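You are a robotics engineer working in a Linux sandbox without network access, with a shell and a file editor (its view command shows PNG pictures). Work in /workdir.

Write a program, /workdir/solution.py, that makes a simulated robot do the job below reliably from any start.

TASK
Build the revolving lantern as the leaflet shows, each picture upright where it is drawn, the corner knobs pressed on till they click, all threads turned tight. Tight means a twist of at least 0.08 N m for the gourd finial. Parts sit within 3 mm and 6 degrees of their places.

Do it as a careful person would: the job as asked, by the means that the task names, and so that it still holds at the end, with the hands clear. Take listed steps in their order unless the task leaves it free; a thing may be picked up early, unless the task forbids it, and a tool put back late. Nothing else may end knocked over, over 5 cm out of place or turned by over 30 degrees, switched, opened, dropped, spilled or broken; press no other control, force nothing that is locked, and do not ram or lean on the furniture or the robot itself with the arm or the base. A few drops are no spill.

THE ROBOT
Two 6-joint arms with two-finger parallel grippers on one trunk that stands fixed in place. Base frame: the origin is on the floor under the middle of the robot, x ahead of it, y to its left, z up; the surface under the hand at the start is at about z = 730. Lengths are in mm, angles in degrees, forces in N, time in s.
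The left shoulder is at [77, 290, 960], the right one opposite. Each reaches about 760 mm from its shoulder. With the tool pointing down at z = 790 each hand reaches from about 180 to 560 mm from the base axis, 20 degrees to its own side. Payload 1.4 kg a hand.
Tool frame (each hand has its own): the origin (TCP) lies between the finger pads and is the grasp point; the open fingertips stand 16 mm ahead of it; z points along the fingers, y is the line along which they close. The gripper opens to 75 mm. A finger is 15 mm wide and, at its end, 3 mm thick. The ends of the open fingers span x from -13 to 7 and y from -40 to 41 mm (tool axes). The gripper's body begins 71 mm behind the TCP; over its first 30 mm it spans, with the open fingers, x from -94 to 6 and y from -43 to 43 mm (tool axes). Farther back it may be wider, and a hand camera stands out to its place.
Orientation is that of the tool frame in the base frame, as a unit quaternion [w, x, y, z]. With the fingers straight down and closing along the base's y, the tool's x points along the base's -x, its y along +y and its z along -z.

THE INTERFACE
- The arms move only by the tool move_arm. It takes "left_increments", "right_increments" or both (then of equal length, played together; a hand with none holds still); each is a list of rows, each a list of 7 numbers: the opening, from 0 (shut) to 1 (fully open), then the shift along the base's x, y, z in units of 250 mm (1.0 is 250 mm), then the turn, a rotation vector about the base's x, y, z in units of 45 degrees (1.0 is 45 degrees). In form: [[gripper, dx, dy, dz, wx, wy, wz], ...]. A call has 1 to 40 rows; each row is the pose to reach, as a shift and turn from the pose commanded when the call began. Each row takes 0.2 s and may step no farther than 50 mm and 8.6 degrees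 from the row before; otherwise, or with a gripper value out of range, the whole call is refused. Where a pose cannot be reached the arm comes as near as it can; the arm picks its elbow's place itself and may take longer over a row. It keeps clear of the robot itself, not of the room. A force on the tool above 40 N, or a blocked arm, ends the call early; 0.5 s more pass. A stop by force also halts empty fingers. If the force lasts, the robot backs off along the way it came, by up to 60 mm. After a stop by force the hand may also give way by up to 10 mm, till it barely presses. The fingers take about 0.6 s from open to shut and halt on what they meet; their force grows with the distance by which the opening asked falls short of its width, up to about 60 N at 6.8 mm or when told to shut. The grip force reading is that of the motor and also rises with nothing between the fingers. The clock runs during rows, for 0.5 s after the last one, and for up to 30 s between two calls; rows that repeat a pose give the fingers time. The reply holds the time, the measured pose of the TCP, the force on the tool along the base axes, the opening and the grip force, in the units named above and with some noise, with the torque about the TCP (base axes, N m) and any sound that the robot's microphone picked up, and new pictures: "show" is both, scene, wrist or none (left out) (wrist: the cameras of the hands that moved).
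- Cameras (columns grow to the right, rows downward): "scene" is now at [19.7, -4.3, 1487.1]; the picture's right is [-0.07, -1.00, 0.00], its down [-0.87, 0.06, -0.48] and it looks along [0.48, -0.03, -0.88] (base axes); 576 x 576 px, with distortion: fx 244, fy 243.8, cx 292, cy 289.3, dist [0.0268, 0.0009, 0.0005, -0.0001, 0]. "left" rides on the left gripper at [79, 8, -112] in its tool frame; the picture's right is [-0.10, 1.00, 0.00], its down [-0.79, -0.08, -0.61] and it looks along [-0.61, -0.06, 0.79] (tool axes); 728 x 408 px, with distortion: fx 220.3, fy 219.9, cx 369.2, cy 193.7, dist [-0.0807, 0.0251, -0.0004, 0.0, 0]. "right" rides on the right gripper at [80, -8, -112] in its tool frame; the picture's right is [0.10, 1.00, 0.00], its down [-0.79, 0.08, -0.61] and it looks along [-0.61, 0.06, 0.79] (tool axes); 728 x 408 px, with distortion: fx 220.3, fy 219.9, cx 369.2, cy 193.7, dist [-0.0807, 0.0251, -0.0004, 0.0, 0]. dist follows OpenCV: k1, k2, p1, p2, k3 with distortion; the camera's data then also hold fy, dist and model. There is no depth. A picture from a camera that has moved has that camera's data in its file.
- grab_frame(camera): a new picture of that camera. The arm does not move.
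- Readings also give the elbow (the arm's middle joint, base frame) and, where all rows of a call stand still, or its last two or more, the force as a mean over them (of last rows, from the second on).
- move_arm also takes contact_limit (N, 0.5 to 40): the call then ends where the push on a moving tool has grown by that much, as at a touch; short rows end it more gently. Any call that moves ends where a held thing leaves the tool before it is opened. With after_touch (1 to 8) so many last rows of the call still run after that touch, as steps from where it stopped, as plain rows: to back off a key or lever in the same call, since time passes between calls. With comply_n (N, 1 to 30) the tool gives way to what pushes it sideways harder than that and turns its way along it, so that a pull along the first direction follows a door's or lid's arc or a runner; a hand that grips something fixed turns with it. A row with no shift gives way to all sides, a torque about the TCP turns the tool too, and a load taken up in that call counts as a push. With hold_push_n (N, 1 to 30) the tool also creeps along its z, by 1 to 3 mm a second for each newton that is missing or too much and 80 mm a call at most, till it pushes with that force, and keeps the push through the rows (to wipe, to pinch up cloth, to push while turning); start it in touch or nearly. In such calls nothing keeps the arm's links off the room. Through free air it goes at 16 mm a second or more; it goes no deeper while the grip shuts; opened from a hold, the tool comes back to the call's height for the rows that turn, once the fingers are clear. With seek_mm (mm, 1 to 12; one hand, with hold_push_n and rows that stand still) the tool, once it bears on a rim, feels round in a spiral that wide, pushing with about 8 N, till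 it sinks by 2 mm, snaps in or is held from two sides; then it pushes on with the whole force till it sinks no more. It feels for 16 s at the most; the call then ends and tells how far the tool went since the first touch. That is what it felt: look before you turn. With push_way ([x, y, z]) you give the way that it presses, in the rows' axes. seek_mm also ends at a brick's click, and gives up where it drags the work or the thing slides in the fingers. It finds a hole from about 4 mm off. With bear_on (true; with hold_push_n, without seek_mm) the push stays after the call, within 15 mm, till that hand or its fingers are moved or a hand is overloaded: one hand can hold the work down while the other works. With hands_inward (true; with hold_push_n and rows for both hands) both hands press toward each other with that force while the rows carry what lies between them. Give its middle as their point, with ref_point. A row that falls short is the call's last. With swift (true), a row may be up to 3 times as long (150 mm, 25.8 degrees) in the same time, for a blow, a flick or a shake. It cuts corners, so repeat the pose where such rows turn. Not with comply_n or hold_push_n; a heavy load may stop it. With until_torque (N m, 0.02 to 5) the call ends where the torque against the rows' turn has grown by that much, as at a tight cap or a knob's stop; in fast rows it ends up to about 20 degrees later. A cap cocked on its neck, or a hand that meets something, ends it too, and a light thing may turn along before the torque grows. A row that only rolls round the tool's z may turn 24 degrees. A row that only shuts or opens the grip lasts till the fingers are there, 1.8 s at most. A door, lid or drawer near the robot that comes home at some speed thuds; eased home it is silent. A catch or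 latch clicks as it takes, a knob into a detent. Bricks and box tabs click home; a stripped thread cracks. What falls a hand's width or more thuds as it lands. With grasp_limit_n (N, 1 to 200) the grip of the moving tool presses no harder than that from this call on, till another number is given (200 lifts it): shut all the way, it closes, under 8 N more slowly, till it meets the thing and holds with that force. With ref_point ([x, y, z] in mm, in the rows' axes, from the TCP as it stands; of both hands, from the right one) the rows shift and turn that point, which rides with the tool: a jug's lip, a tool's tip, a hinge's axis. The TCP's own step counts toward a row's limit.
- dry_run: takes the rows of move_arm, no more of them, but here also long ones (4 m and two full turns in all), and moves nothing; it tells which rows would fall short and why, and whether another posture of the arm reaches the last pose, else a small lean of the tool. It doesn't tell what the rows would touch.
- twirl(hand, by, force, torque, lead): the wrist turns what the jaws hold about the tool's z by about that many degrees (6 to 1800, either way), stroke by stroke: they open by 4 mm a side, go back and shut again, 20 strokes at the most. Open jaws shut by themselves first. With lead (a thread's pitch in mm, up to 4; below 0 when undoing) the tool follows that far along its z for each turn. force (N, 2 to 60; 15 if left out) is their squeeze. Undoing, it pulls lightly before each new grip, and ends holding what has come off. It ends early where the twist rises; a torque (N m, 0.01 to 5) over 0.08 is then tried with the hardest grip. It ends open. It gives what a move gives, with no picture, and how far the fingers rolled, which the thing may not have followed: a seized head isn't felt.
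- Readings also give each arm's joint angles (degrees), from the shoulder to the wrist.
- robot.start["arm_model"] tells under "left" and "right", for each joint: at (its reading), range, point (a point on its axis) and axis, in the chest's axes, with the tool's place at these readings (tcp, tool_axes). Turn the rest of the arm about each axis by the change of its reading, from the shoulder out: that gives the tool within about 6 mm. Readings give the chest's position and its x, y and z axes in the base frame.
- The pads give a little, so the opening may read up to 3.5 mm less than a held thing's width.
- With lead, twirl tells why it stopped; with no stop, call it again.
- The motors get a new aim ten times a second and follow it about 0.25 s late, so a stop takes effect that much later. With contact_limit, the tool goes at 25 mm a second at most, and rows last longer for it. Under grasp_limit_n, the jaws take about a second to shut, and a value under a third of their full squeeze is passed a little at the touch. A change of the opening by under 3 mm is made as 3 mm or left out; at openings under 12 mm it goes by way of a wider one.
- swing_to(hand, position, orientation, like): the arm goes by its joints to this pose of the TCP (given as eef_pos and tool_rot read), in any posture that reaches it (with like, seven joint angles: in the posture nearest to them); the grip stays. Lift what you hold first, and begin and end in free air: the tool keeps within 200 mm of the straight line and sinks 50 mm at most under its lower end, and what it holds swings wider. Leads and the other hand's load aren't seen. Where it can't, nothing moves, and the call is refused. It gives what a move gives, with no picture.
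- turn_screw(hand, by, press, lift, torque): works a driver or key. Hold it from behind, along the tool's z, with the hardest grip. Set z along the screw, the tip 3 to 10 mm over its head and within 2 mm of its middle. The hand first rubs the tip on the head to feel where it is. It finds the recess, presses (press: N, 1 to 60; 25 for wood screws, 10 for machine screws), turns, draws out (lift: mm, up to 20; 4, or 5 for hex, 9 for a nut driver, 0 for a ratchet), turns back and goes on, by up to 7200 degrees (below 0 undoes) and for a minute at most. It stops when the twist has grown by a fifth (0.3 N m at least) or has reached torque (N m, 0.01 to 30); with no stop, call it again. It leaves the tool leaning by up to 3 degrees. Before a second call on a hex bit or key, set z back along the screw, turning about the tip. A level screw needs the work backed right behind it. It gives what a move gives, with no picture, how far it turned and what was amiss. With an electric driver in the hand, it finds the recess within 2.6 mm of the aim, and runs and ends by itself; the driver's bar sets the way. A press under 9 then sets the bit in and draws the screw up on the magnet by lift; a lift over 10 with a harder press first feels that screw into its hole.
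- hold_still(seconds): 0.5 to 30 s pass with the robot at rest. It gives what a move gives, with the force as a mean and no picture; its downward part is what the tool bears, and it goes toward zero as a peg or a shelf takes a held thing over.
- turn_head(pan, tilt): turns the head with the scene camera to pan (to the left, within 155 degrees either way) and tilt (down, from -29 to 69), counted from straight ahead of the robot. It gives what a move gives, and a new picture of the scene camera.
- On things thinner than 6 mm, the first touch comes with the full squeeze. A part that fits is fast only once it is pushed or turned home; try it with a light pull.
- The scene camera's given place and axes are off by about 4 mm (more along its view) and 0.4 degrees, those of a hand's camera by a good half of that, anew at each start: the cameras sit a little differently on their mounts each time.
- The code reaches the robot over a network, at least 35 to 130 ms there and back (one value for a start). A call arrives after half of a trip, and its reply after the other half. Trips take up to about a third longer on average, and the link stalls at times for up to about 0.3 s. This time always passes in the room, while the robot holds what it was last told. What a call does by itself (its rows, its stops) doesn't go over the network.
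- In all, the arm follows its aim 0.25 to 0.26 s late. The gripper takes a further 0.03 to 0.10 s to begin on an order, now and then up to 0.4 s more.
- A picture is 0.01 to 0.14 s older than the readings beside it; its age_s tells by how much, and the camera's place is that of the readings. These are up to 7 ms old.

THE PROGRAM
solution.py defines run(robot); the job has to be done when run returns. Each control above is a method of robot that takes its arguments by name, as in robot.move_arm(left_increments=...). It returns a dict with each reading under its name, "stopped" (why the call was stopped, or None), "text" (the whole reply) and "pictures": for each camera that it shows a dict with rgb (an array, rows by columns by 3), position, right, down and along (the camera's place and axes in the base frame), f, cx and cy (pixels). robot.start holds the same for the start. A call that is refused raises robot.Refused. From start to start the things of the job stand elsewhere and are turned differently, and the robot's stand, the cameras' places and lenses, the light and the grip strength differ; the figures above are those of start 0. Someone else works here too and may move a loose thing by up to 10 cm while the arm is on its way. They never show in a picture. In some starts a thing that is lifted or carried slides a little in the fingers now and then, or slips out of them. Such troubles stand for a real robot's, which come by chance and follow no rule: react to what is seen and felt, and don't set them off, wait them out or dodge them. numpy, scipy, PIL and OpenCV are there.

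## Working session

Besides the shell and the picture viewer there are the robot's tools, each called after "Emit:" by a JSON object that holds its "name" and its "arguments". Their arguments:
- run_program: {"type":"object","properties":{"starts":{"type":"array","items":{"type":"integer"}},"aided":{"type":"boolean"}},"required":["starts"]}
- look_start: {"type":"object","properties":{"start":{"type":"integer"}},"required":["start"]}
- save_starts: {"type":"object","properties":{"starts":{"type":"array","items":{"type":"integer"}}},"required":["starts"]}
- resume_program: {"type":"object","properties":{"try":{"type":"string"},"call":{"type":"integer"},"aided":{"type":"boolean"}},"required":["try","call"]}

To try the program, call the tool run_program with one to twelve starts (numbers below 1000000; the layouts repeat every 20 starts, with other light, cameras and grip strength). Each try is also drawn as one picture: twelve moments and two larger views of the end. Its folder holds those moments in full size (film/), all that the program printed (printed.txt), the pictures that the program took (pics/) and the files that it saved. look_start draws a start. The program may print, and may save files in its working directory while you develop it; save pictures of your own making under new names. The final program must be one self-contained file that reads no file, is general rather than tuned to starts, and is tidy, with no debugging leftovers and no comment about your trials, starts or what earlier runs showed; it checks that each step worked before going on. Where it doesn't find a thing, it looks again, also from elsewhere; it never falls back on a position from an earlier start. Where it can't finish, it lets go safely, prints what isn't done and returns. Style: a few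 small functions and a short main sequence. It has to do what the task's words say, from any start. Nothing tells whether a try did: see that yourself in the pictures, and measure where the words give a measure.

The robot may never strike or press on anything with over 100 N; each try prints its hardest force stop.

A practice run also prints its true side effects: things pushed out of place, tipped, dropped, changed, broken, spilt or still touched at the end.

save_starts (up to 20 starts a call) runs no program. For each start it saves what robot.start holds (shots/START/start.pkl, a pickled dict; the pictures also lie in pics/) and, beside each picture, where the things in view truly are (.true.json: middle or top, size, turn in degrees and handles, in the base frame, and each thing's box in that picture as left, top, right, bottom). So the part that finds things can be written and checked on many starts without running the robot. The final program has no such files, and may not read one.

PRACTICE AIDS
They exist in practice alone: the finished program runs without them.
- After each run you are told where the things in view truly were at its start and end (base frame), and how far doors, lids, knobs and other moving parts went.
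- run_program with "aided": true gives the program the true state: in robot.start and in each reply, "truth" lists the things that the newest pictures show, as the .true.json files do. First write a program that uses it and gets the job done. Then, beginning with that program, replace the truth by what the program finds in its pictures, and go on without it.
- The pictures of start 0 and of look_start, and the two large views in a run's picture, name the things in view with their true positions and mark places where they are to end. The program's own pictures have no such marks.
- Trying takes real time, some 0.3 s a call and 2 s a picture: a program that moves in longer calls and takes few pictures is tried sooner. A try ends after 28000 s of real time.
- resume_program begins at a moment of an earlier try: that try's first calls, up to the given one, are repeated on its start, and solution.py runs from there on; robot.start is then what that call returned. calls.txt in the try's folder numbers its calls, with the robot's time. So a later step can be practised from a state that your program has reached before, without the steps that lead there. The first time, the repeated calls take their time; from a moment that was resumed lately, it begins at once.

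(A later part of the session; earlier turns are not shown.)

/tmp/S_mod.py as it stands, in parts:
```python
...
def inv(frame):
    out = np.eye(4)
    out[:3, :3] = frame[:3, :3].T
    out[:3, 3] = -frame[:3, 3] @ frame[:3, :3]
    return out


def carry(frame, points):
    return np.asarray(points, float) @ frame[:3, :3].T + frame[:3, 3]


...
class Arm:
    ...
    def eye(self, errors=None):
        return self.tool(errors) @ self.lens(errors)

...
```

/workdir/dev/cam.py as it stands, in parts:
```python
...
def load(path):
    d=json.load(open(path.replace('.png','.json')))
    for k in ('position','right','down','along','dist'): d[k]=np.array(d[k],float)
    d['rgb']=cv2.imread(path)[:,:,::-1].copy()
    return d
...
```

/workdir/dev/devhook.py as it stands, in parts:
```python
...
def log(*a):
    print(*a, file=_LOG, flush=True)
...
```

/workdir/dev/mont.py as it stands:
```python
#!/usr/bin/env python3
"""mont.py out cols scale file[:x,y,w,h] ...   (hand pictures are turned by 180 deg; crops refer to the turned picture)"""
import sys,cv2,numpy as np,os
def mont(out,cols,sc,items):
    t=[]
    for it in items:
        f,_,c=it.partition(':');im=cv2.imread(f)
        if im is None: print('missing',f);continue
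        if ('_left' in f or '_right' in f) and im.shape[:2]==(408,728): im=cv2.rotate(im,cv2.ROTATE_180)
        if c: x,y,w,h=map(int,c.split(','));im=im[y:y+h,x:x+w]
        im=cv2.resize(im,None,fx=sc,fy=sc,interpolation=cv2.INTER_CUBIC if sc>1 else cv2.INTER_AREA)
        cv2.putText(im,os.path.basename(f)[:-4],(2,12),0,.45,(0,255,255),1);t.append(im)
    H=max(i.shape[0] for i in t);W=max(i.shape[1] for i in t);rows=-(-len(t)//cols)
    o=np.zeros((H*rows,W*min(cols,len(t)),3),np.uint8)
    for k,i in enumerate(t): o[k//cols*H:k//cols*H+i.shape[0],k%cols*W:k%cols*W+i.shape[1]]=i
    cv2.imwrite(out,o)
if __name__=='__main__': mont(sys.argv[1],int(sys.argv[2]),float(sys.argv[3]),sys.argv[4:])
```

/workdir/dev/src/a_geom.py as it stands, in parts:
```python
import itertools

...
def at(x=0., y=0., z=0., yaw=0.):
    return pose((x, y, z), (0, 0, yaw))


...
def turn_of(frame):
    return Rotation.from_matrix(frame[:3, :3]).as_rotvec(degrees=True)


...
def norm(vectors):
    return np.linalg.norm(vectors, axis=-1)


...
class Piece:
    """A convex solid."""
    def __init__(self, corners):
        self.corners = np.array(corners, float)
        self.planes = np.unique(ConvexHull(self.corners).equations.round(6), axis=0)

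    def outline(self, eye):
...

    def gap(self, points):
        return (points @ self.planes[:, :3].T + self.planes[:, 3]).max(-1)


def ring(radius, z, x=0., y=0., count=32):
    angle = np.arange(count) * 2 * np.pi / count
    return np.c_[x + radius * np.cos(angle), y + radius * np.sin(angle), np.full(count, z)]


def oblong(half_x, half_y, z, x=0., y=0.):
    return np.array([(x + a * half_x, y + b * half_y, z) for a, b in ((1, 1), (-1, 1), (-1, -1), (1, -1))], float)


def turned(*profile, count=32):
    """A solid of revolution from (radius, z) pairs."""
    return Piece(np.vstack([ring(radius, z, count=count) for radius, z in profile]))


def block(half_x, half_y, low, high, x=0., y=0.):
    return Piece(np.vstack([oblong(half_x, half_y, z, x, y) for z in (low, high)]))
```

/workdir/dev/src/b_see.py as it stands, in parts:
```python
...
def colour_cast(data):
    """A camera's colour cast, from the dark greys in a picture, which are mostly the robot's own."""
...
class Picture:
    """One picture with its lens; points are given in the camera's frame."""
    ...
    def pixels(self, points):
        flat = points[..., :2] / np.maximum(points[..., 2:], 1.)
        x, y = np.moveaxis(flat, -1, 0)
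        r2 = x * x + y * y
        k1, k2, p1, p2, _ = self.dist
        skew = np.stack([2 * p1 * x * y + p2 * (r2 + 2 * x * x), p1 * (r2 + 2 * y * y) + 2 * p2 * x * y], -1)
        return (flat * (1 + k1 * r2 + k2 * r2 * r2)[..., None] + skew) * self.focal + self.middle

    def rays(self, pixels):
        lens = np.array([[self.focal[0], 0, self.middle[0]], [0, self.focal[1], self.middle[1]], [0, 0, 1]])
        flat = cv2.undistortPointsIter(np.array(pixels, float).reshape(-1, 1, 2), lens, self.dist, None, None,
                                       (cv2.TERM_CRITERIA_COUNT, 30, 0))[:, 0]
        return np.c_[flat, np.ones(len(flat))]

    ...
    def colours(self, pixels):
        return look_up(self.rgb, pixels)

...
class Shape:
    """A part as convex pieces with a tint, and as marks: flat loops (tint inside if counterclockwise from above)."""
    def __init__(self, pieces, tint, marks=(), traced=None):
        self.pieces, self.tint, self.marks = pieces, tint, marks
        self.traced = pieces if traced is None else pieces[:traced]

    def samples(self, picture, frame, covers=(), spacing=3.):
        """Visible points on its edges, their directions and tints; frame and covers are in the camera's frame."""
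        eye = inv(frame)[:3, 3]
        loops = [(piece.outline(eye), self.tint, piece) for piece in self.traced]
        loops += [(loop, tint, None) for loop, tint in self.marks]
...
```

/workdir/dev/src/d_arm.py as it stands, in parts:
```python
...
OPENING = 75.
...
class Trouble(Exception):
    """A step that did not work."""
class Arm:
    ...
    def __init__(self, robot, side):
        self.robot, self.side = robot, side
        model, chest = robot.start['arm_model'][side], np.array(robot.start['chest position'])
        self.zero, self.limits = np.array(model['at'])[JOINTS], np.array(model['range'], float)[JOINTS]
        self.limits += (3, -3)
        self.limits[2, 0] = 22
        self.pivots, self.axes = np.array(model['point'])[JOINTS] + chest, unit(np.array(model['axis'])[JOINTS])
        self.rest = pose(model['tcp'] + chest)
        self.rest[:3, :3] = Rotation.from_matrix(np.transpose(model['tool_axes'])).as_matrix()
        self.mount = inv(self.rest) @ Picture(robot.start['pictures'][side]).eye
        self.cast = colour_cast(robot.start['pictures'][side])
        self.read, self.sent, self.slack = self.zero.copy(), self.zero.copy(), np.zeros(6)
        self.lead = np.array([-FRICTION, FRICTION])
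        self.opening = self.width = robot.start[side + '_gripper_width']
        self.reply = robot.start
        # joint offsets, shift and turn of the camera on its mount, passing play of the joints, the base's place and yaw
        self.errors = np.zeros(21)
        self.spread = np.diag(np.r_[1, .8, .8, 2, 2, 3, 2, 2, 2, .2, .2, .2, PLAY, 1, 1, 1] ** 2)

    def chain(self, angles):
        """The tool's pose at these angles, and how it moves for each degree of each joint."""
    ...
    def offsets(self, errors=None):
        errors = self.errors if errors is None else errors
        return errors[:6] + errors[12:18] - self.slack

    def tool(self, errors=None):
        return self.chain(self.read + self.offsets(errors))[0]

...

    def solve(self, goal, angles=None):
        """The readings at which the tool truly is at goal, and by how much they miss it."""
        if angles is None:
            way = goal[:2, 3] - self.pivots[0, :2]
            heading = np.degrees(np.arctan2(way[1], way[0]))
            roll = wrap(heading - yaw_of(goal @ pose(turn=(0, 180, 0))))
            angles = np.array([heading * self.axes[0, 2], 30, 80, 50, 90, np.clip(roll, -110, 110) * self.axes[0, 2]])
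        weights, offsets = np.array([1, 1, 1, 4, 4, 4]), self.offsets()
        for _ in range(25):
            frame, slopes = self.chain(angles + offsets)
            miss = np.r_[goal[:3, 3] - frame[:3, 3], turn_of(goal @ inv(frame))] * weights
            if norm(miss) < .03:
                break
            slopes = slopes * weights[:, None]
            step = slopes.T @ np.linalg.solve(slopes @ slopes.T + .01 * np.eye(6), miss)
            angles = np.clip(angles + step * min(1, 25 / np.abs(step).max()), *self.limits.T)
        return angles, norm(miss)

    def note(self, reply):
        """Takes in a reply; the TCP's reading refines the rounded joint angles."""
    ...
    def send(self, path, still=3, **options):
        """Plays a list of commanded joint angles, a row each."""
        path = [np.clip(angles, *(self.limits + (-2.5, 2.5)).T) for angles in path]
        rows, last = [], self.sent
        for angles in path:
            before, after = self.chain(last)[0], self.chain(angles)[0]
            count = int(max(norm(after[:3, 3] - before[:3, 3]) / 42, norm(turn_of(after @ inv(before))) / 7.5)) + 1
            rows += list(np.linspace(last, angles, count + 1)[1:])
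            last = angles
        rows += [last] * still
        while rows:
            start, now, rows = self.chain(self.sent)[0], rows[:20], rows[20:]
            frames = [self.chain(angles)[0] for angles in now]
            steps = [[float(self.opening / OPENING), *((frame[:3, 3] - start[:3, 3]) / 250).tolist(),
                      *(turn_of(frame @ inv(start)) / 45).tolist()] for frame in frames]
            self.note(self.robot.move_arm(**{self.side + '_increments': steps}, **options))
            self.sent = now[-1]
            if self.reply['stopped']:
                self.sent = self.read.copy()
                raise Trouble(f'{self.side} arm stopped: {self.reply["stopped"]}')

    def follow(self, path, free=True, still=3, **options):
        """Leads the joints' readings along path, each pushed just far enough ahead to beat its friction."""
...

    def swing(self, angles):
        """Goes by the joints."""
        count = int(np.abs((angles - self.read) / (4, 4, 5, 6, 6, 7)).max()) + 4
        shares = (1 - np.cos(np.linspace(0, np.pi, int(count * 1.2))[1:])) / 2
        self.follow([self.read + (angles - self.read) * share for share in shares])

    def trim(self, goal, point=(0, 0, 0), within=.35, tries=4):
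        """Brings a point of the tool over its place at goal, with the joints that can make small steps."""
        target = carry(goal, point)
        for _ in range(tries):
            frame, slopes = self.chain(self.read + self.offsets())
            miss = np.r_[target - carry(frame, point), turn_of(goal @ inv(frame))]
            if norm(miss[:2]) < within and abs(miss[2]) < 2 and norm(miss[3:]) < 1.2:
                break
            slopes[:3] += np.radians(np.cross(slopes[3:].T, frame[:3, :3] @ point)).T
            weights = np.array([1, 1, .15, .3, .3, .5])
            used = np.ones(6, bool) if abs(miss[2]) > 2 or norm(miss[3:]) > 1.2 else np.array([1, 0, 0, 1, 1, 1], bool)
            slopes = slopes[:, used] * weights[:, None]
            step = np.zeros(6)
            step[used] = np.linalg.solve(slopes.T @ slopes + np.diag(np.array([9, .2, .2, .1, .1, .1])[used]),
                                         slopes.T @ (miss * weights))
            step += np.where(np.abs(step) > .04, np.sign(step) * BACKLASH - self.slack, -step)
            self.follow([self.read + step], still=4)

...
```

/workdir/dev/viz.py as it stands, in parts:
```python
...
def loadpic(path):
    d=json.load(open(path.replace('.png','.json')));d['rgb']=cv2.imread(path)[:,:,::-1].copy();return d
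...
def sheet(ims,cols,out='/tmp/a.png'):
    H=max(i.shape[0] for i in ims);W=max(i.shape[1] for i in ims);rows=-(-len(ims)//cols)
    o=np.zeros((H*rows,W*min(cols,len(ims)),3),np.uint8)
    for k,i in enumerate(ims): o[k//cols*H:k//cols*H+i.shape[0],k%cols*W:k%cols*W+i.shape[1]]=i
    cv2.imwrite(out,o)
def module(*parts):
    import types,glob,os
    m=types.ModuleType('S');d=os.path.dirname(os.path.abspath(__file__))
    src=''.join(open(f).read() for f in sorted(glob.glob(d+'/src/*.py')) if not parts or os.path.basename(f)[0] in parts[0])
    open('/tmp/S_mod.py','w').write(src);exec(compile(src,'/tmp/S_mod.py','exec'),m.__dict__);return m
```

```bash
cd /workdir; cat runs/008_start0/log.txt runs/008_start1/log.txt; ls runs/008_start0/pics/*.png
```

```text
sight right 0.94 [ -0.5    0.59   0.12   0.31  -0.41  -0.48  -0.49  -0.25   0.61   0.03   0.     0.01  -0.     0.01   0.     0.    -0.    -0.   401.43 -85.01   5.28]
sight right 0.83 [ -0.49  -0.06   0.64   0.58  -0.85  -1.17  -3.12  -1.48   2.31  -0.18  -0.11  -0.04  -0.01  -0.04  -0.03  -0.    -0.04   0.08 401.2  -86.16   6.16]
sight right 0.88 [ -0.52   0.2    0.66   0.41  -0.74  -0.85  -3.53  -0.51   1.31  -0.29  -0.13  -0.08  -0.05   0.06   0.03  -0.     0.04   0.05 401.29 -85.64   5.87]
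shift 0.021912922691077304
sight right 0.83 [ -0.55   0.25   0.49   0.5   -0.7   -0.99  -3.17  -0.76   1.74  -0.27  -0.1   -0.05  -0.09   0.07  -0.02  -0.09   0.05   0.08 401.45 -85.72   6.06]
width 26.2
sight right 0.83 [ -0.51   0.2    0.55   0.47  -0.71  -0.94  -3.19  -0.73   2.18  -0.27  -0.13  -0.08   0.     0.14   0.06  -0.11  -0.     0.   280.79 -59.84   0.27]
sight right 0.41 [ -0.49   0.13   0.68   0.47  -0.72  -1.23  -3.09  -0.75   2.26  -0.26  -0.11  -0.07   0.05   0.08   0.08   0.08  -0.02  -0.08 280.82 -60.47   0.46]
sight right 0.86 [ -0.47   0.18   0.64   0.37  -0.71  -0.89  -3.3   -0.78   2.05  -0.25  -0.15  -0.1    0.05   0.08  -0.01  -0.14  -0.    -0.02 280.73 -60.25   0.19]
sight right 0.94 [ -0.44   0.09   0.71   0.36  -0.67  -0.94  -3.07  -1.03   2.34  -0.26  -0.12  -0.07   0.    -0.01   0.01  -0.01  -0.     0.05 280.88 -60.49   0.3 ]
sight right 0.91 [ -0.43   0.12   0.77   0.31  -0.66  -0.91  -3.16  -1.14   2.04  -0.28  -0.15  -0.08  -0.04   0.02   0.06   0.07   0.12  -0.04 280.87 -60.37   0.27]
sight left 0.91 [  1.54  -0.14   0.22  -2.56   2.28   2.3    1.33  -0.78   0.25  -0.05   0.01   0.02   0.01  -0.     0.    -0.01   0.01   0.   289.41 -60.97  -0.24]
sight left 0.5 [  1.62  -0.11   0.31  -2.47   2.48   2.39   0.39  -0.8    0.25  -0.18  -0.05  -0.03  -0.    -0.01   0.01   0.02   0.05  -0.03 289.74 -61.04  -0.23]
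sight left 0.86 [  1.65   0.09   0.15  -2.52   2.43   2.29  -0.66  -0.15   0.5   -0.2   -0.02  -0.03  -0.02   0.05   0.    -0.05  -0.01   0.05 290.96 -61.73  -0.42]
sight left 0.9 [  1.44   0.35   0.08  -2.87   2.37   1.89  -1.38  -0.72  -0.54  -0.16  -0.09  -0.06  -0.05  -0.01  -0.02  -0.04   0.06  -0.02 292.17 -63.18  -0.63]
sight left 0.0 [  1.44   0.35   0.08  -2.87   2.37   1.89  -1.38  -0.72  -0.54  -0.16  -0.09  -0.06   0.     0.     0.     0.     0.     0.   292.17 -63.18  -0.63]
left [  1.44   0.35   0.08  -2.87   2.37   1.89  -1.38  -0.72  -0.54  -0.16  -0.09  -0.06   0.     0.     0.     0.     0.     0.   292.17 -63.18  -0.63] [0.51 0.33 0.5  0.35 0.17 0.49 0.66 0.79 1.33 0.13 0.16 0.18 0.08 0.1  0.1  0.12 0.1  0.1  3.19 2.37 0.59]
right [ -0.43   0.12   0.77   0.31  -0.66  -0.91  -3.16  -1.14   2.04  -0.28  -0.15  -0.08  -0.04   0.02   0.06   0.07   0.12  -0.04 280.87 -60.37   0.27] [0.43 0.24 0.41 0.27 0.07 0.35 0.34 0.51 0.94 0.07 0.14 0.16 0.06 0.06 0.08 0.09 0.07 0.07 1.99 1.87 0.51]
[{'name': 'lantern base', 'centre': [287.0, -60.0, 742.0], 'size': [150.0, 150.0, 24.0], 'yaw': 0.0, 'tilt': 0, 'foot_top_z': [730.0, 754.0]}] 133.5
real 115.25588083267212 cpu 2.660254824
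sight right 0.91 [  -0.33   -0.25    0.26   -0.69   -1.17    2.54    0.62   -0.41    0.01   -0.02    0.      0.03   -0.     -0.      0.     -0.     -0.      0.    354.56 -115.55   -6.2 ]
sight right 0.8 [  -0.31   -0.39    0.38   -0.65   -1.36    2.25   -0.52   -1.51    0.31   -0.05   -0.08   -0.     -0.04   -0.01   -0.01   -0.01    0.01    0.08  354.84 -116.08   -5.71]
sight right 0.91 [  -0.45    0.15    0.47   -1.26   -1.28    2.59   -1.73    0.76   -1.95   -0.11   -0.06   -0.05   -0.06    0.09   -0.     -0.07    0.01    0.07  355.21 -114.73   -6.06]
shift 0.01818813254298925
sight right 0.78 [  -0.49    0.23    0.18   -1.05   -1.22    2.56   -1.32    0.65   -1.21   -0.08   -0.05   -0.03   -0.11    0.07    0.     -0.05    0.09    0.08  355.68 -114.59   -5.99]
width 26.3
sight right 0.83 [ -0.44   0.32   0.05  -1.02  -1.2    2.65  -1.36   0.74  -0.99  -0.06  -0.08  -0.06   0.     0.13   0.06  -0.07   0.05   0.   279.84 -60.91   0.26]
sight right 0.3 [ -0.45   0.27   0.21  -1.05  -1.23   2.45  -1.46   0.69  -1.15  -0.05  -0.09  -0.07   0.01   0.1    0.12   0.12   0.01  -0.06 279.65 -61.28   0.4 ]
sight right 0.89 [ -0.44   0.4    0.14  -1.17  -1.2    2.7   -1.55   0.66  -1.52  -0.06  -0.11  -0.08  -0.02   0.14   0.02  -0.14   0.02   0.04 279.71 -61.01   0.27]
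sight right 0.92 [ -0.38   0.3    0.18  -1.18  -1.14   2.58  -1.3    0.25  -1.18  -0.06  -0.05  -0.03   0.03  -0.03   0.    -0.02  -0.01   0.03 280.15 -61.17   0.47]
sight right 0.92 [ -0.39   0.34   0.23  -1.24  -1.15   2.56  -1.46   0.12  -1.45  -0.06  -0.06  -0.03  -0.05   0.07   0.07   0.02   0.09  -0.05 280.18 -61.01   0.47]
sight left 0.88 [ -0.85   0.3    0.47   0.23  -0.51  -1.68   0.28   0.79   0.48   0.    -0.01  -0.02  -0.01   0.     0.01   0.    -0.    -0.   277.53 -65.27   0.94]
sight left 0.46 [ -0.94   0.21   0.67   0.32  -0.63  -1.9   -0.94   0.56   0.73  -0.07   0.01  -0.    -0.02   0.02   0.03   0.04   0.02  -0.01 277.89 -65.4    0.78]
sight left 0.84 [ -0.87   0.23   0.6    0.35  -0.64  -1.93  -1.82   1.16   1.12  -0.08   0.03   0.     0.     0.    -0.02  -0.03  -0.02   0.04 278.65 -65.43   0.65]
sight left 0.92 [ -0.89   0.09   0.96   0.15  -0.68  -1.81  -2.03   0.53  -0.01  -0.1    0.07   0.05  -0.04  -0.07  -0.06  -0.01   0.07  -0.04 277.41 -64.55   0.79]
sight left 0.0 [ -0.89   0.09   0.96   0.15  -0.68  -1.81  -2.03   0.53  -0.01  -0.1    0.07   0.05   0.     0.     0.     0.     0.     0.   277.41 -64.55   0.79]
left [ -0.89   0.09   0.96   0.15  -0.68  -1.81  -2.03   0.53  -0.01  -0.1    0.07   0.05   0.     0.     0.     0.     0.     0.   277.41 -64.55   0.79] [0.51 0.34 0.51 0.36 0.17 0.5  0.66 0.79 1.4  0.13 0.16 0.18 0.08 0.1  0.1  0.12 0.1  0.1  3.24 2.32 0.59]
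right [ -0.39   0.34   0.23  -1.24  -1.15   2.56  -1.46   0.12  -1.45  -0.06  -0.06  -0.03  -0.05   0.07   0.07   0.02   0.09  -0.05 280.18 -61.01   0.47] [0.45 0.19 0.38 0.29 0.08 0.33 0.36 0.51 1.04 0.07 0.14 0.16 0.06 0.06 0.08 0.09 0.07 0.07 2.01 1.89 0.52]
[{'name': 'lantern base', 'centre': [277.0, -67.0, 742.0], 'size': [150.0, 150.0, 24.0], 'yaw': 1.0, 'tilt': 0, 'foot_top_z': [730.0, 754.0]}] 125.4
real 110.10130715370178 cpu 2.640562111
runs/008_start0/pics/000_left.png
runs/008_start0/pics/000_right.png
runs/008_start0/pics/000_scene.png
runs/008_start0/pics/005_scene.png
runs/008_start0/pics/009_right.png
runs/008_start0/pics/011_right.png
runs/008_start0/pics/015_right.png
runs/008_start0/pics/021_right.png
runs/008_start0/pics/036_right.png
runs/008_start0/pics/040_right.png
runs/008_start0/pics/044_right.png
runs/008_start0/pics/048_right.png
runs/008_start0/pics/050_right.png
runs/008_start0/pics/057_left.png
runs/008_start0/pics/060_left.png
runs/008_start0/pics/064_left.png
runs/008_start0/pics/068_left.png
runs/008_start0/pics/070_left.png
runs/008_start0/pics/074_scene.png
```

```bash
cd /workdir/runs/008_start0/pics; python3 ../../../dev/mont.py /tmp/a.png 2 1 040_right.png 060_left.png 070_left.png 050_right.png;  python3 ../../../dev/mont.py /tmp/b.png 2 2 005_scene.png:100,150,380,240 074_scene.png:100,150,380,240; tail -22 ../calls.txt | cut -c1-150
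```

```text
35 84.3 s move_arm
36 84.5 s grab_frame
37 88.4 s move_arm
38 88.5 s grab_frame
39 93.3 s move_arm
40 96.0 s move_arm
41 100.6 s move_arm
42 104.4 s move_arm
43 104.6 s grab_frame
44 107.7 s move_arm
45 107.8 s grab_frame
46 112.6 s move_arm
47 113.6 s move_arm
48 113.7 s grab_frame
49 118.5 s move_arm
50 120.1 s move_arm
51 120.2 s grab_frame
52 124.0 s move_arm
53 124.3 s grab_frame
54 129.1 s move_arm
55 133.5 s move_arm
56 133.6 s grab_frame
```

View /tmp/a.png

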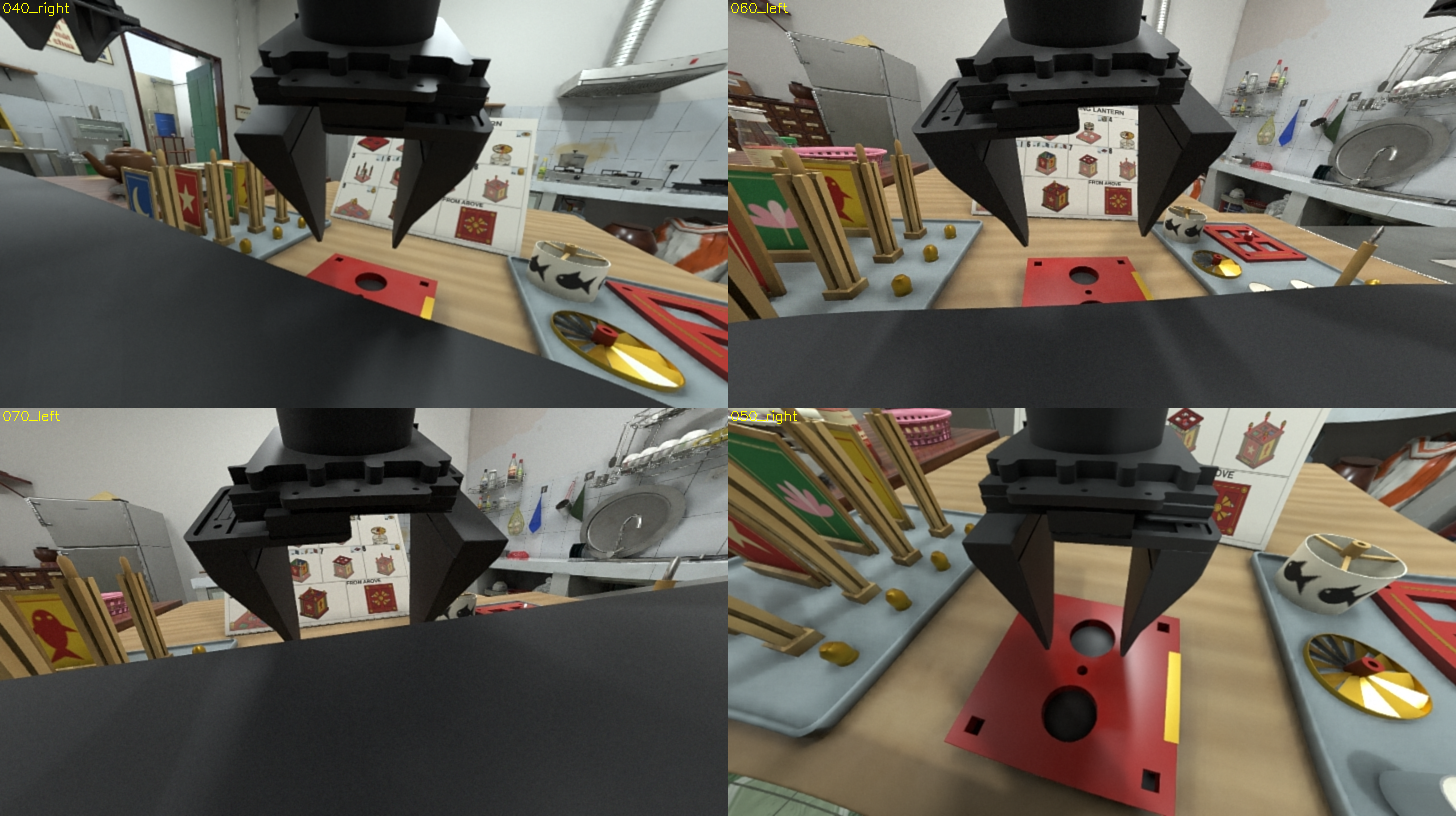

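View /tmp/b.png

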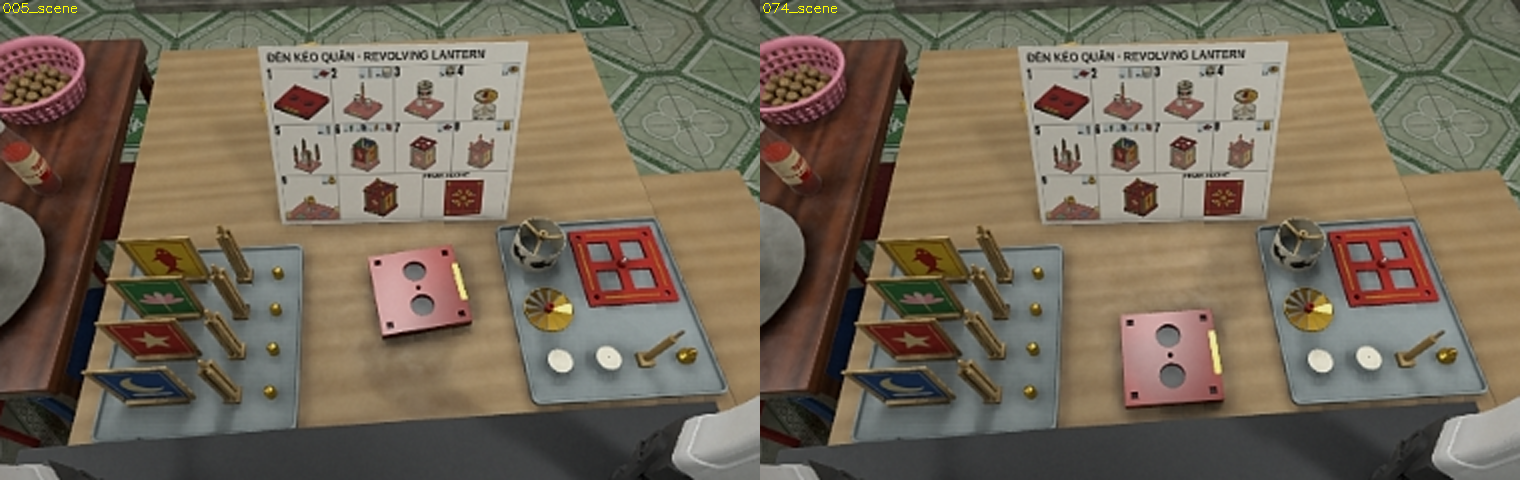

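```bash
cd /workdir/dev; cat > /tmp/t.py <<'E'
import sys;sys.path.insert(0,'/workdir/dev')
import viz,numpy as np,cv2,pickle
np.set_printoptions(precision=1,suppress=True)
S=viz.module('abcd')
D='../runs/008_start0/pics/'
def hit(f,px,rot=False):
    P=S.Picture(viz.loadpic(D+f));px=np.array(px,float)
    if rot: px=P.size-1-px
    r=P.rays(px)@P.eye[:3,:3].T;o=P.eye[:3,3]
    print(f,'eye',o)
    for z in (840,860,880,893,900): print('  ',z,[(o+d*(z-o[2])/d[2])[:2] for d in r])
hit('005_scene.png',[(100+100/2,150+444/2),(100+400/2,150+421/2),(100+660/2,150+404/2),(70,507),(505,470)])
hit('040_right.png',[(200,240),(360,295),(600,375)],True)
hit('060_left.png',[(100,316),(360,302),(600,286)],True)
for s in range(20):
    d=pickle.load(open(f'../shots/{s}/start.pkl','rb'));print(s,d['chest position'],d['pictures']['scene']['position'],end=' | ')
print(d['arm_model']['left']['point'])
E
python3 /tmp/t.py
```

```text
005_scene.png eye [  19.7   -4.3 1487.1]
   840 [array([160.3, 345.7]), array([162.1, -34.5]), array([ 163.3, -377.1]), array([-86. , 441.6]), array([ -86.5, -445.5])]
   860 [array([155.9, 334.9]), array([157.7, -33.6]), array([ 158.8, -365.6]), array([-82.7, 427.8]), array([ -83.2, -431.8])]
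   880 [array([151.6, 324.1]), array([153.3, -32.6]), array([ 154.4, -354.1]), array([-79.4, 414.1]), array([ -80. , -418.2])]
   893 [array([148.8, 317. ]), array([150.5, -32. ]), array([ 151.5, -346.6]), array([-77.3, 405.1]), array([ -77.8, -409.3])]
   900 [array([147.2, 313.2]), array([148.9, -31.7]), array([ 149.9, -342.6]), array([-76.2, 400.3]), array([ -76.7, -404.5])]
040_right.png eye [  92.5 -129.6  913.2]
   840 [array([189.2,  57. ]), array([185.2, -91.3]), array([ 180.1, -187.7])]
   860 [array([162.7,   6. ]), array([ 159.8, -101.8]), array([ 156.2, -171.8])]
   880 [array([136.3, -45. ]), array([ 134.5, -112.2]), array([ 132.2, -155.9])]
   893 [array([119.2, -78.1]), array([ 118.1, -119. ]), array([ 116.7, -145.6])]
   900 [array([109.9, -95.9]), array([ 109.2, -122.7]), array([ 108.3, -140.1])]
060_left.png eye [ 92.2   5.  938.3]
   840 [array([187.7, 113.2]), array([181.6, -19.7]), array([ 168.5, -193.2])]
   860 [array([168.3,  91.2]), array([163.4, -14.7]), array([ 153. , -152.9])]
   880 [array([148.9,  69.2]), array([145.2,  -9.7]), array([ 137.4, -112.6])]
   893 [array([136.2,  54.9]), array([133.4,  -6.4]), array([127.3, -86.4])]
   900 [array([129.4,  47.2]), array([127. ,  -4.6]), array([121.9, -72.2])]
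0 [0.0, -0.2, 959.9] [  19.7   -4.3 1487.1] | 1 [-0.1, -0.1, 960.0] [  18.2   -7.3 1485.9] | 2 [-0.1, 0.0, 959.9] [  19.6  -10.9 1487.7] | 3 [-0.2, 0.0, 960.0] [  28.1   -4.  1496.2] | 4 [-0.0, 0.0, 960.1] [  15.   -18.7 1485.2] | 5 [-0.1, 0.2, 960.1] [  27.2   -5.4 1495.2] | 6 [0.0, -0.1, 960.0] [  14.8  -13.1 1483.7] | 7 [-0.1, -0.1, 959.9] [   9.4  -15.  1479.8] | 8 [-0.1, 0.0, 960.0] [  13.5  -14.5 1482.8] | 9 [-0.1, -0.1, 959.9] [  20.8  -12.  1489.2] | 10 [-0.2, 0.1, 960.1] [  19.8    1.  1487.1] | 11 [0.1, 0.1, 960.0] [  18.8  -13.1 1487.3] | 12 [0.1, 0.0, 959.9] [  14.7  -12.3 1483.4] | 13 [0.1, -0.2, 960.1] [  19.9    5.5 1487.4] | 14 [0.1, -0.1, 960.0] [  10.9   -7.7 1479.9] | 15 [0.1, 0.1, 959.9] [  16.8  -17.5 1486.4] | 16 [-0.0, -0.1, 960.1] [  16.7   -4.3 1484.3] | 17 [-0.0, -0.0, 960.0] [  21.4    5.5 1488.8] | 18 [-0.1, 0.1, 960.0] [  18.9   -4.6 1486.4] | 19 [0.1, 0.1, 960.0] [  20.3   -6.3 1487.9] | [[60.0, 300.0, -40.9], [77.9, 291.0, 0.0], [77.9, 291.0, 0.0], [109.3, 275.2, 261.6], [334.6, 162.1, 254.2], [370.0, 144.4, 180.2], [334.9, 162.4, 144.9]]
```

```bash
cd /workdir/dev; cat > /tmp/t.py <<'E'
import sys;sys.path.insert(0,'/workdir/dev')
import viz,numpy as np,cv2,pickle
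S=viz.module('abcd')
ims=[]
for s in range(20):
    d=viz.loadpic(f'../shots/{s}/pics/000_scene.png');P=S.Picture(d,S.colour_cast(d))
    X,Y=np.meshgrid(np.arange(780,130,-2.5),np.arange(350,-450,-2.5),indexing='ij')
    im=P.colours(P.pixels(S.carry(S.inv(P.eye),np.stack([X,Y,X*0+730],-1))))[:,:,::-1].clip(0,255).astype('u1').copy()
    for x in (200,300,400,500,600,700):
        r=int((780-x)/2.5);im[r,::4]=(0,255,255);cv2.putText(im,str(x),(0,r),0,.3,(0,255,255))
    im[::4,int(350/2.5)]=(0,255,255);im[::4,int(450/2.5)]=(0,255,255)
    cv2.putText(im,str(s),(280,20),0,.6,(255,255,0),2);ims.append(im)
viz.sheet(ims,5)
E
python3 /tmp/t.py
```

```text
(no output)
```

View /tmp/a.png

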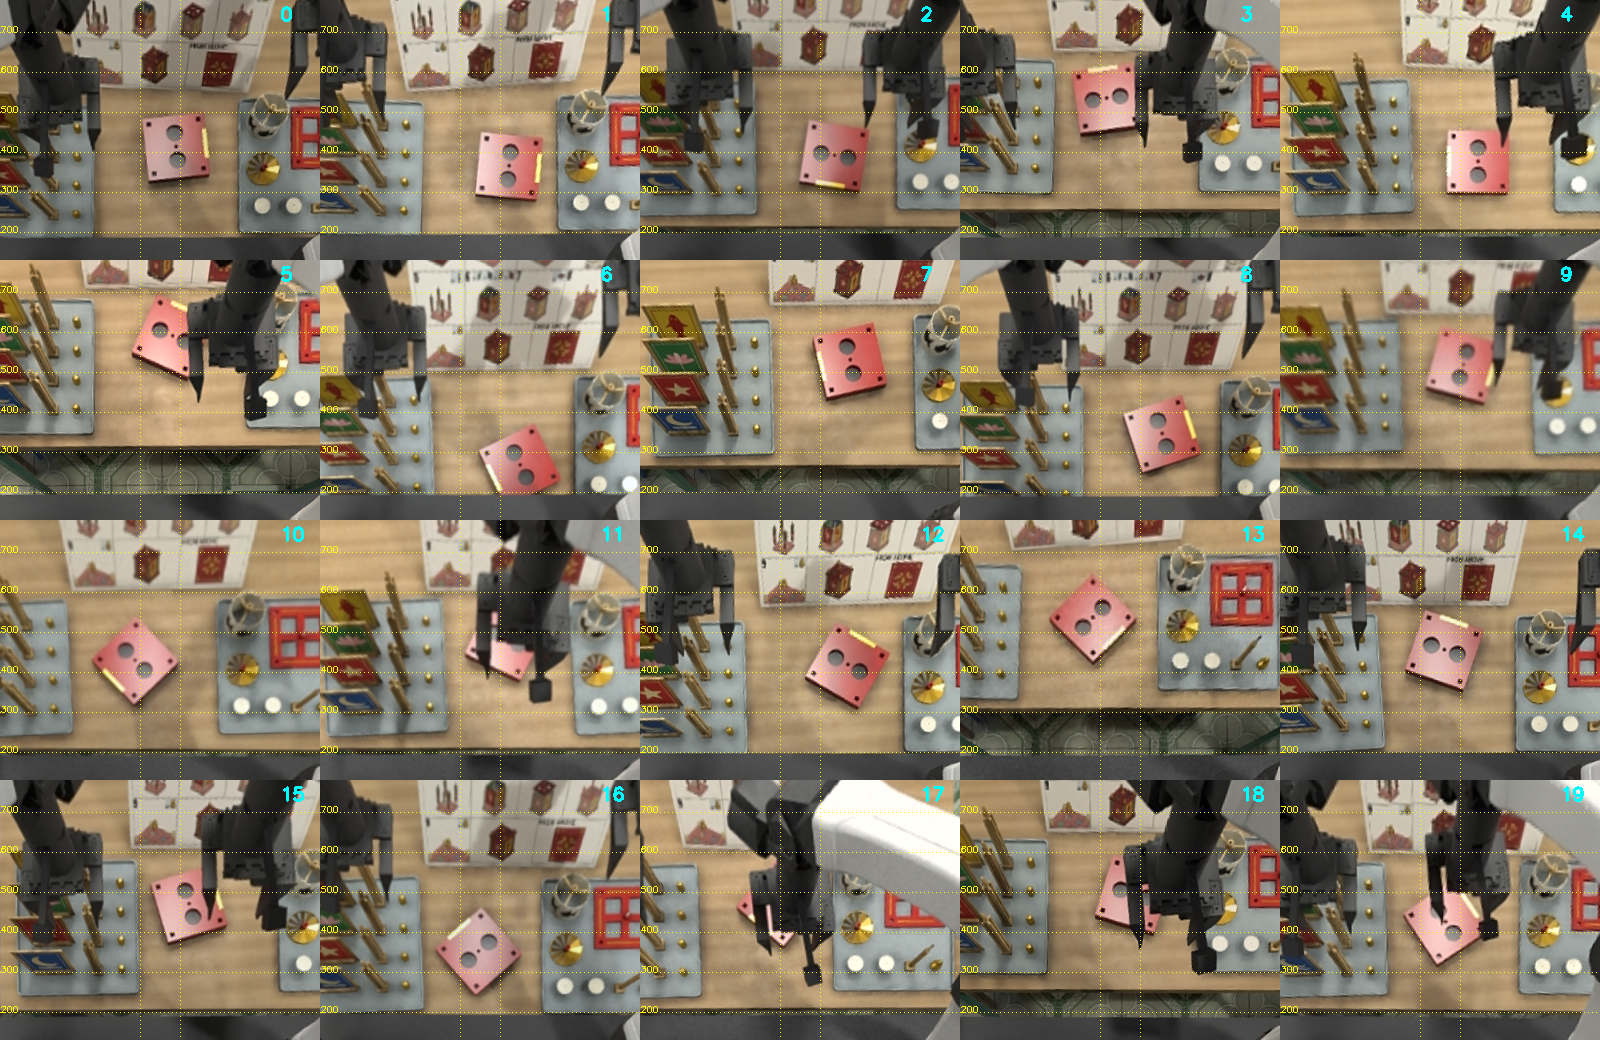

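```bash
cd /workdir/dev; python3 - <<'E'
p='src/a_geom.py';s=open(p).read()
s=s.replace('''        self.planes = np.unique(ConvexHull(self.corners).equations.round(6), axis=0)
''','''        hull = ConvexHull(self.corners)
        self.planes, self.faces = np.unique(hull.equations.round(6), axis=0), self.corners[hull.simplices]
''')
s=s.replace('''    def gap(self, points):
''','''    def cloud(self, spacing=9.):
        """Points spread over its surface."""
        count = int(np.ptp(self.corners, axis=0).max() / spacing * 1.5) + 1
        shares = np.array([(a, b, count - a - b) for a in range(count + 1) for b in range(count + 1 - a)]) / count
        points = (shares @ self.faces).reshape(-1, 3)
        return points[np.unique((points / spacing * 1.5).round(), axis=0, return_index=True)[1]]

    def gap(self, points):
''')
open(p,'w').write(s)
p='src/b_see.py';s=open(p).read()
s=s.replace('''        self.traced = pieces if traced is None else pieces[:traced]
''','''        self.traced = pieces if traced is None else pieces[:traced]

    @functools.cached_property
    def cloud(self):
        return np.vstack([piece.cloud() for piece in self.pieces])
''')
open(p,'w').write(s)
p='src/a_geom.py';s=open(p).read()
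s=s.replace("import itertools","import functools")
open(p,'w').write(s)
E
cat > src/c_parts.py <<'E'


# ---------------------------------------------------------------- the parts, each in its own frame with z up

TABLE, TRAY, DECK = 730., 736., 754.
CORNERS = ((60, 60), (-60, 60), (-60, -60), (60, -60))
WELLS = ((33, 0), (-33, 0))

BASE = Shape([block(75, 75, -14, 0)], red, traced=0, marks=[
    (loop, lacquer) for loop in [oblong(75, 75, 0), ring(4.05, 0)[::-1]]
    + [oblong(5.1, 5.1, 0, *corner)[::-1] for corner in CORNERS] + [ring(19.6, 0, *well)[::-1] for well in WELLS]])
CANDLE = Shape([turned((19, 0), (19, 26))], bright, traced=0, marks=[(ring(19, 26), bright)])
SPINDLE = Shape([turned((6, 12), (6, 96)), turned((4, 0), (4, 12)), turned((2.5, 96), (2.5, 122))], yellow, traced=2)
DRUM = Shape([turned((7, 50), (7, 64)), turned((40.5, 0), (40.5, 52))], yellow, traced=1, marks=[(ring(40.5, 52), bright)])
WHEEL = Shape([turned((40, 0), (40, 5)), turned((7, 0), (7, 17))], gold, traced=1, marks=[(ring(7, 17), red)])
POST = Shape([block(9, 9, 12, 138), block(5, 5, 0, 12), turned((4, 138), (4, 152), (2, 160))], yellow)
PANEL = Shape([block(54.5, 1.5, 0, 124)], yellow)
ROOF = Shape([block(75, 75, 0, 8), turned((8, 8), (8, 20)), turned((3, 20), (3, 30))], red, traced=0, marks=[
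    (loop, red) for loop in [oblong(75, 75, 8)] + [ring(4.6, 8, *corner)[::-1] for corner in CORNERS]
    + [oblong(20, 20, 8, x * 29 / 60, y * 29 / 60)[::-1] for x, y in CORNERS]])
KNOB = Shape([turned((8, 0), (9, 8), (8, 16), (2, 23))], gold)
FINIAL = Shape([turned((8, 0), (11, 10), (8, 18)), turned((5, 18), (7, 26), (2, 38))], gold)

FINGER = [(x, y, z) for z, low, high, thick in ((16, -3, 7, 3), (-14, -19, 7, 13), (-48, -45, 7, 24.5), (-71, -48, 7, 24.5))
          for x in (low, high) for y in (0, thick)]
FINGERS = [Shape([Piece(np.array(FINGER) * (1, side, 1))], bright) for side in (1, -1)]
PALM = Shape([Piece([(x, y, z) for x in (-94, 7) for y in (-46, 46) for z in (-67, -240)])], bright)
HOUSING = Shape([Piece([(x, y, z) for x, z in ((97, -96), (113, -117), (80, -150), (0, -200), (0, -110))
                        for y in (-32, 32)])], bright)
STAND = Shape([block(125, 440, 800, 866, x=38)], bright)


def hand(width):
    """The gripper's shapes with their frames in the tool's frame."""
    return [(FINGERS[0], at(y=width / 2)), (FINGERS[1], at(y=-width / 2)), (PALM, at())]
E
python3 - <<'E'
p='/workdir/dev/src/d_arm.py';s=open(p).read()
s=s.replace('''            start, now, rows = self.chain(self.sent)[0], rows[:20], rows[20:]
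            frames = [self.chain(angles)[0] for angles in now]
            steps = [[float(self.opening / OPENING), *((frame[:3, 3] - start[:3, 3]) / 250).tolist(),
                      *(turn_of(frame @ inv(start)) / 45).tolist()] for frame in frames]
            self.note(self.robot.move_arm(**{self.side + '_increments': steps}, **options))
            self.sent = now[-1]
''','''            start, steps = self.chain(self.sent)[0], []
            while rows and len(steps) < 40 and (not steps or norm(steps[-1][4:]) < 3.3):
                self.sent = rows.pop(0)
                frame = self.chain(self.sent)[0]
                steps.append([float(self.opening / OPENING), *((frame[:3, 3] - start[:3, 3]) / 250).tolist(),
                              *(turn_of(frame @ inv(start)) / 45).tolist()])
            self.note(self.robot.move_arm(**{self.side + '_increments': steps}, **options))
''')
i=s.index("    def swing(self, angles):");j=s.index("    def trim(")
s=s[:i]+'''    def gap(self, tool, cloud, width, load=()):
        """How far the hand and its load keep from the points of cloud, the robot's stand and the trays."""
        bodies = [*hand(width), (HOUSING, at()), *load]
        own = np.vstack([carry(tool @ frame, piece.corners) for shape, frame in bodies[2:] for piece in shape.pieces])
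        gaps = [own[:, 2].min() - TRAY, STAND.pieces[0].gap(np.vstack([own, carry(tool, HOUSING.cloud[::5])])).min()]
        cloud = cloud[norm(cloud - tool[:3, 3]) < 260]
        if len(cloud):
            gaps += [piece.gap(carry(inv(tool @ frame), cloud)).min() for shape, frame in bodies for piece in shape.pieces]
        return min(gaps)

    def route(self, stops):
        """Joint readings for each row of a way through stops, eased at each."""
        path = []
        for start, end in zip(stops, stops[1:]):
            before, after = self.chain(start)[0], self.chain(end)[0]
            rows = max(np.abs((end - start) / (5, 5, 6, 7, 7, 7.5)).max(), norm(turn_of(after @ inv(before))) / 7,
                       norm(after[:3, 3] - before[:3, 3]) / 38)
            if rows > .02:
                speeds = np.minimum(np.arange(1., rows + 3.5), 3)
                speeds = np.minimum(speeds, speeds[::-1])
                path += [start + (end - start) * share for share in np.cumsum(speeds) / speeds.sum()]
        return path or [stops[-1]]

    def raised(self, angles, height):
        frame = self.chain(angles + self.offsets())[0]
        return angles if frame[2, 3] > height else self.solve(at(z=height - frame[2, 3]) @ frame, angles, 1.)[0]

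    def swing(self, end, cloud=np.zeros((0, 3))):
        """Goes by the joints, as high as it takes to clear the points of cloud."""
        def gaps(path):
            return [self.gap(self.chain(angles + self.offsets())[0], cloud, max(self.width, self.opening), self.load)
                    for angles in path]

        wanted, best = min(22, min(gaps([self.read, end])) - 1), None
        low = min(self.chain(angles)[0][2, 3] for angles in (self.read, end))
        for height in np.r_[0, np.arange(low + 40, 1130, 35)]:
            path = self.route([self.read, self.raised(self.read, height), self.raised(end, height), end])
            fine = np.vstack([np.linspace(a, b, 3)[1:] for a, b in zip([self.read, *path], path)])
            least = min(gaps(fine))
            if best is None or least > best[0]:
                best = least, path
            if least >= wanted:
                break
        log('swing', self.side, round(wanted), round(best[0]), round(height), len(best[1]))
        if best[0] < min(wanted, 5):
            raise Trouble(f'{self.side} arm finds no free way')
        self.follow(best[1])

'''+s[j:]
s=s.replace("    def solve(self, goal, angles=None):","    def solve(self, goal, angles=None, strict=4.):")
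s=s.replace("np.array([1, 1, 1, 4, 4, 4]), self.offsets()","np.array([1, 1, 1, strict, strict, strict]), self.offsets()")
s=s.replace("        self.reply = robot.start\n","        self.reply, self.load = robot.start, []\n")
open(p,'w').write(s)
E
python3 - <<'E'
import sys;sys.path.insert(0,'/workdir/dev')
import viz,time,pickle,numpy as np
t=time.time();S=viz.module('abcd');print(time.time()-t)
for n in 'BASE CANDLE SPINDLE DRUM WHEEL POST PANEL ROOF KNOB FINIAL HOUSING'.split(): print(n,len(getattr(S,n).cloud),end=' ')
print(time.time()-t)
d=pickle.load(open('/workdir/shots/0/start.pkl','rb'));print(d['arm_model']['left']['range'],d['arm_model']['left']['axis'])
E
python3 mont.py /tmp/a.png 3 4 ../runs/004_start0/pics/040_right.png:600,290,128,90 ../runs/004_start0/pics/037_right.png:270,320,180,88 ../runs/004_start0/pics/009_left.png:170,260,150,100 ../runs/008_start0/pics/060_left.png:10,130,128,180 ../runs/008_start0/pics/060_left.png:600,205,110,90 ../runs/008_start0/pics/050_right.png:560,110,168,110
```

```text
0.251126766204834
BASE 1452 CANDLE 162 SPINDLE 142 DRUM 836 WHEEL 372 POST 472 PANEL 418 ROOF 1363 KNOB 42 FINIAL 80 HOUSING 1029 0.2915055751800537
[[-148.0, 173.0], [-88.0, 118.0], [0.0, 0.0], [2.0, 175.0], [-88.0, 88.0], [2.0, 178.0], [-118.0, 118.0]] [[0.0, 0.0, -1.0], [0.5055, 0.8629, 0.0], [0.0, 0.0, 0.0], [0.5055, 0.8629, 0.0], [0.5055, 0.8629, 0.0], [0.8629, -0.5055, 0.0028], [0.0045, 0.0132, 0.9999]]
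```

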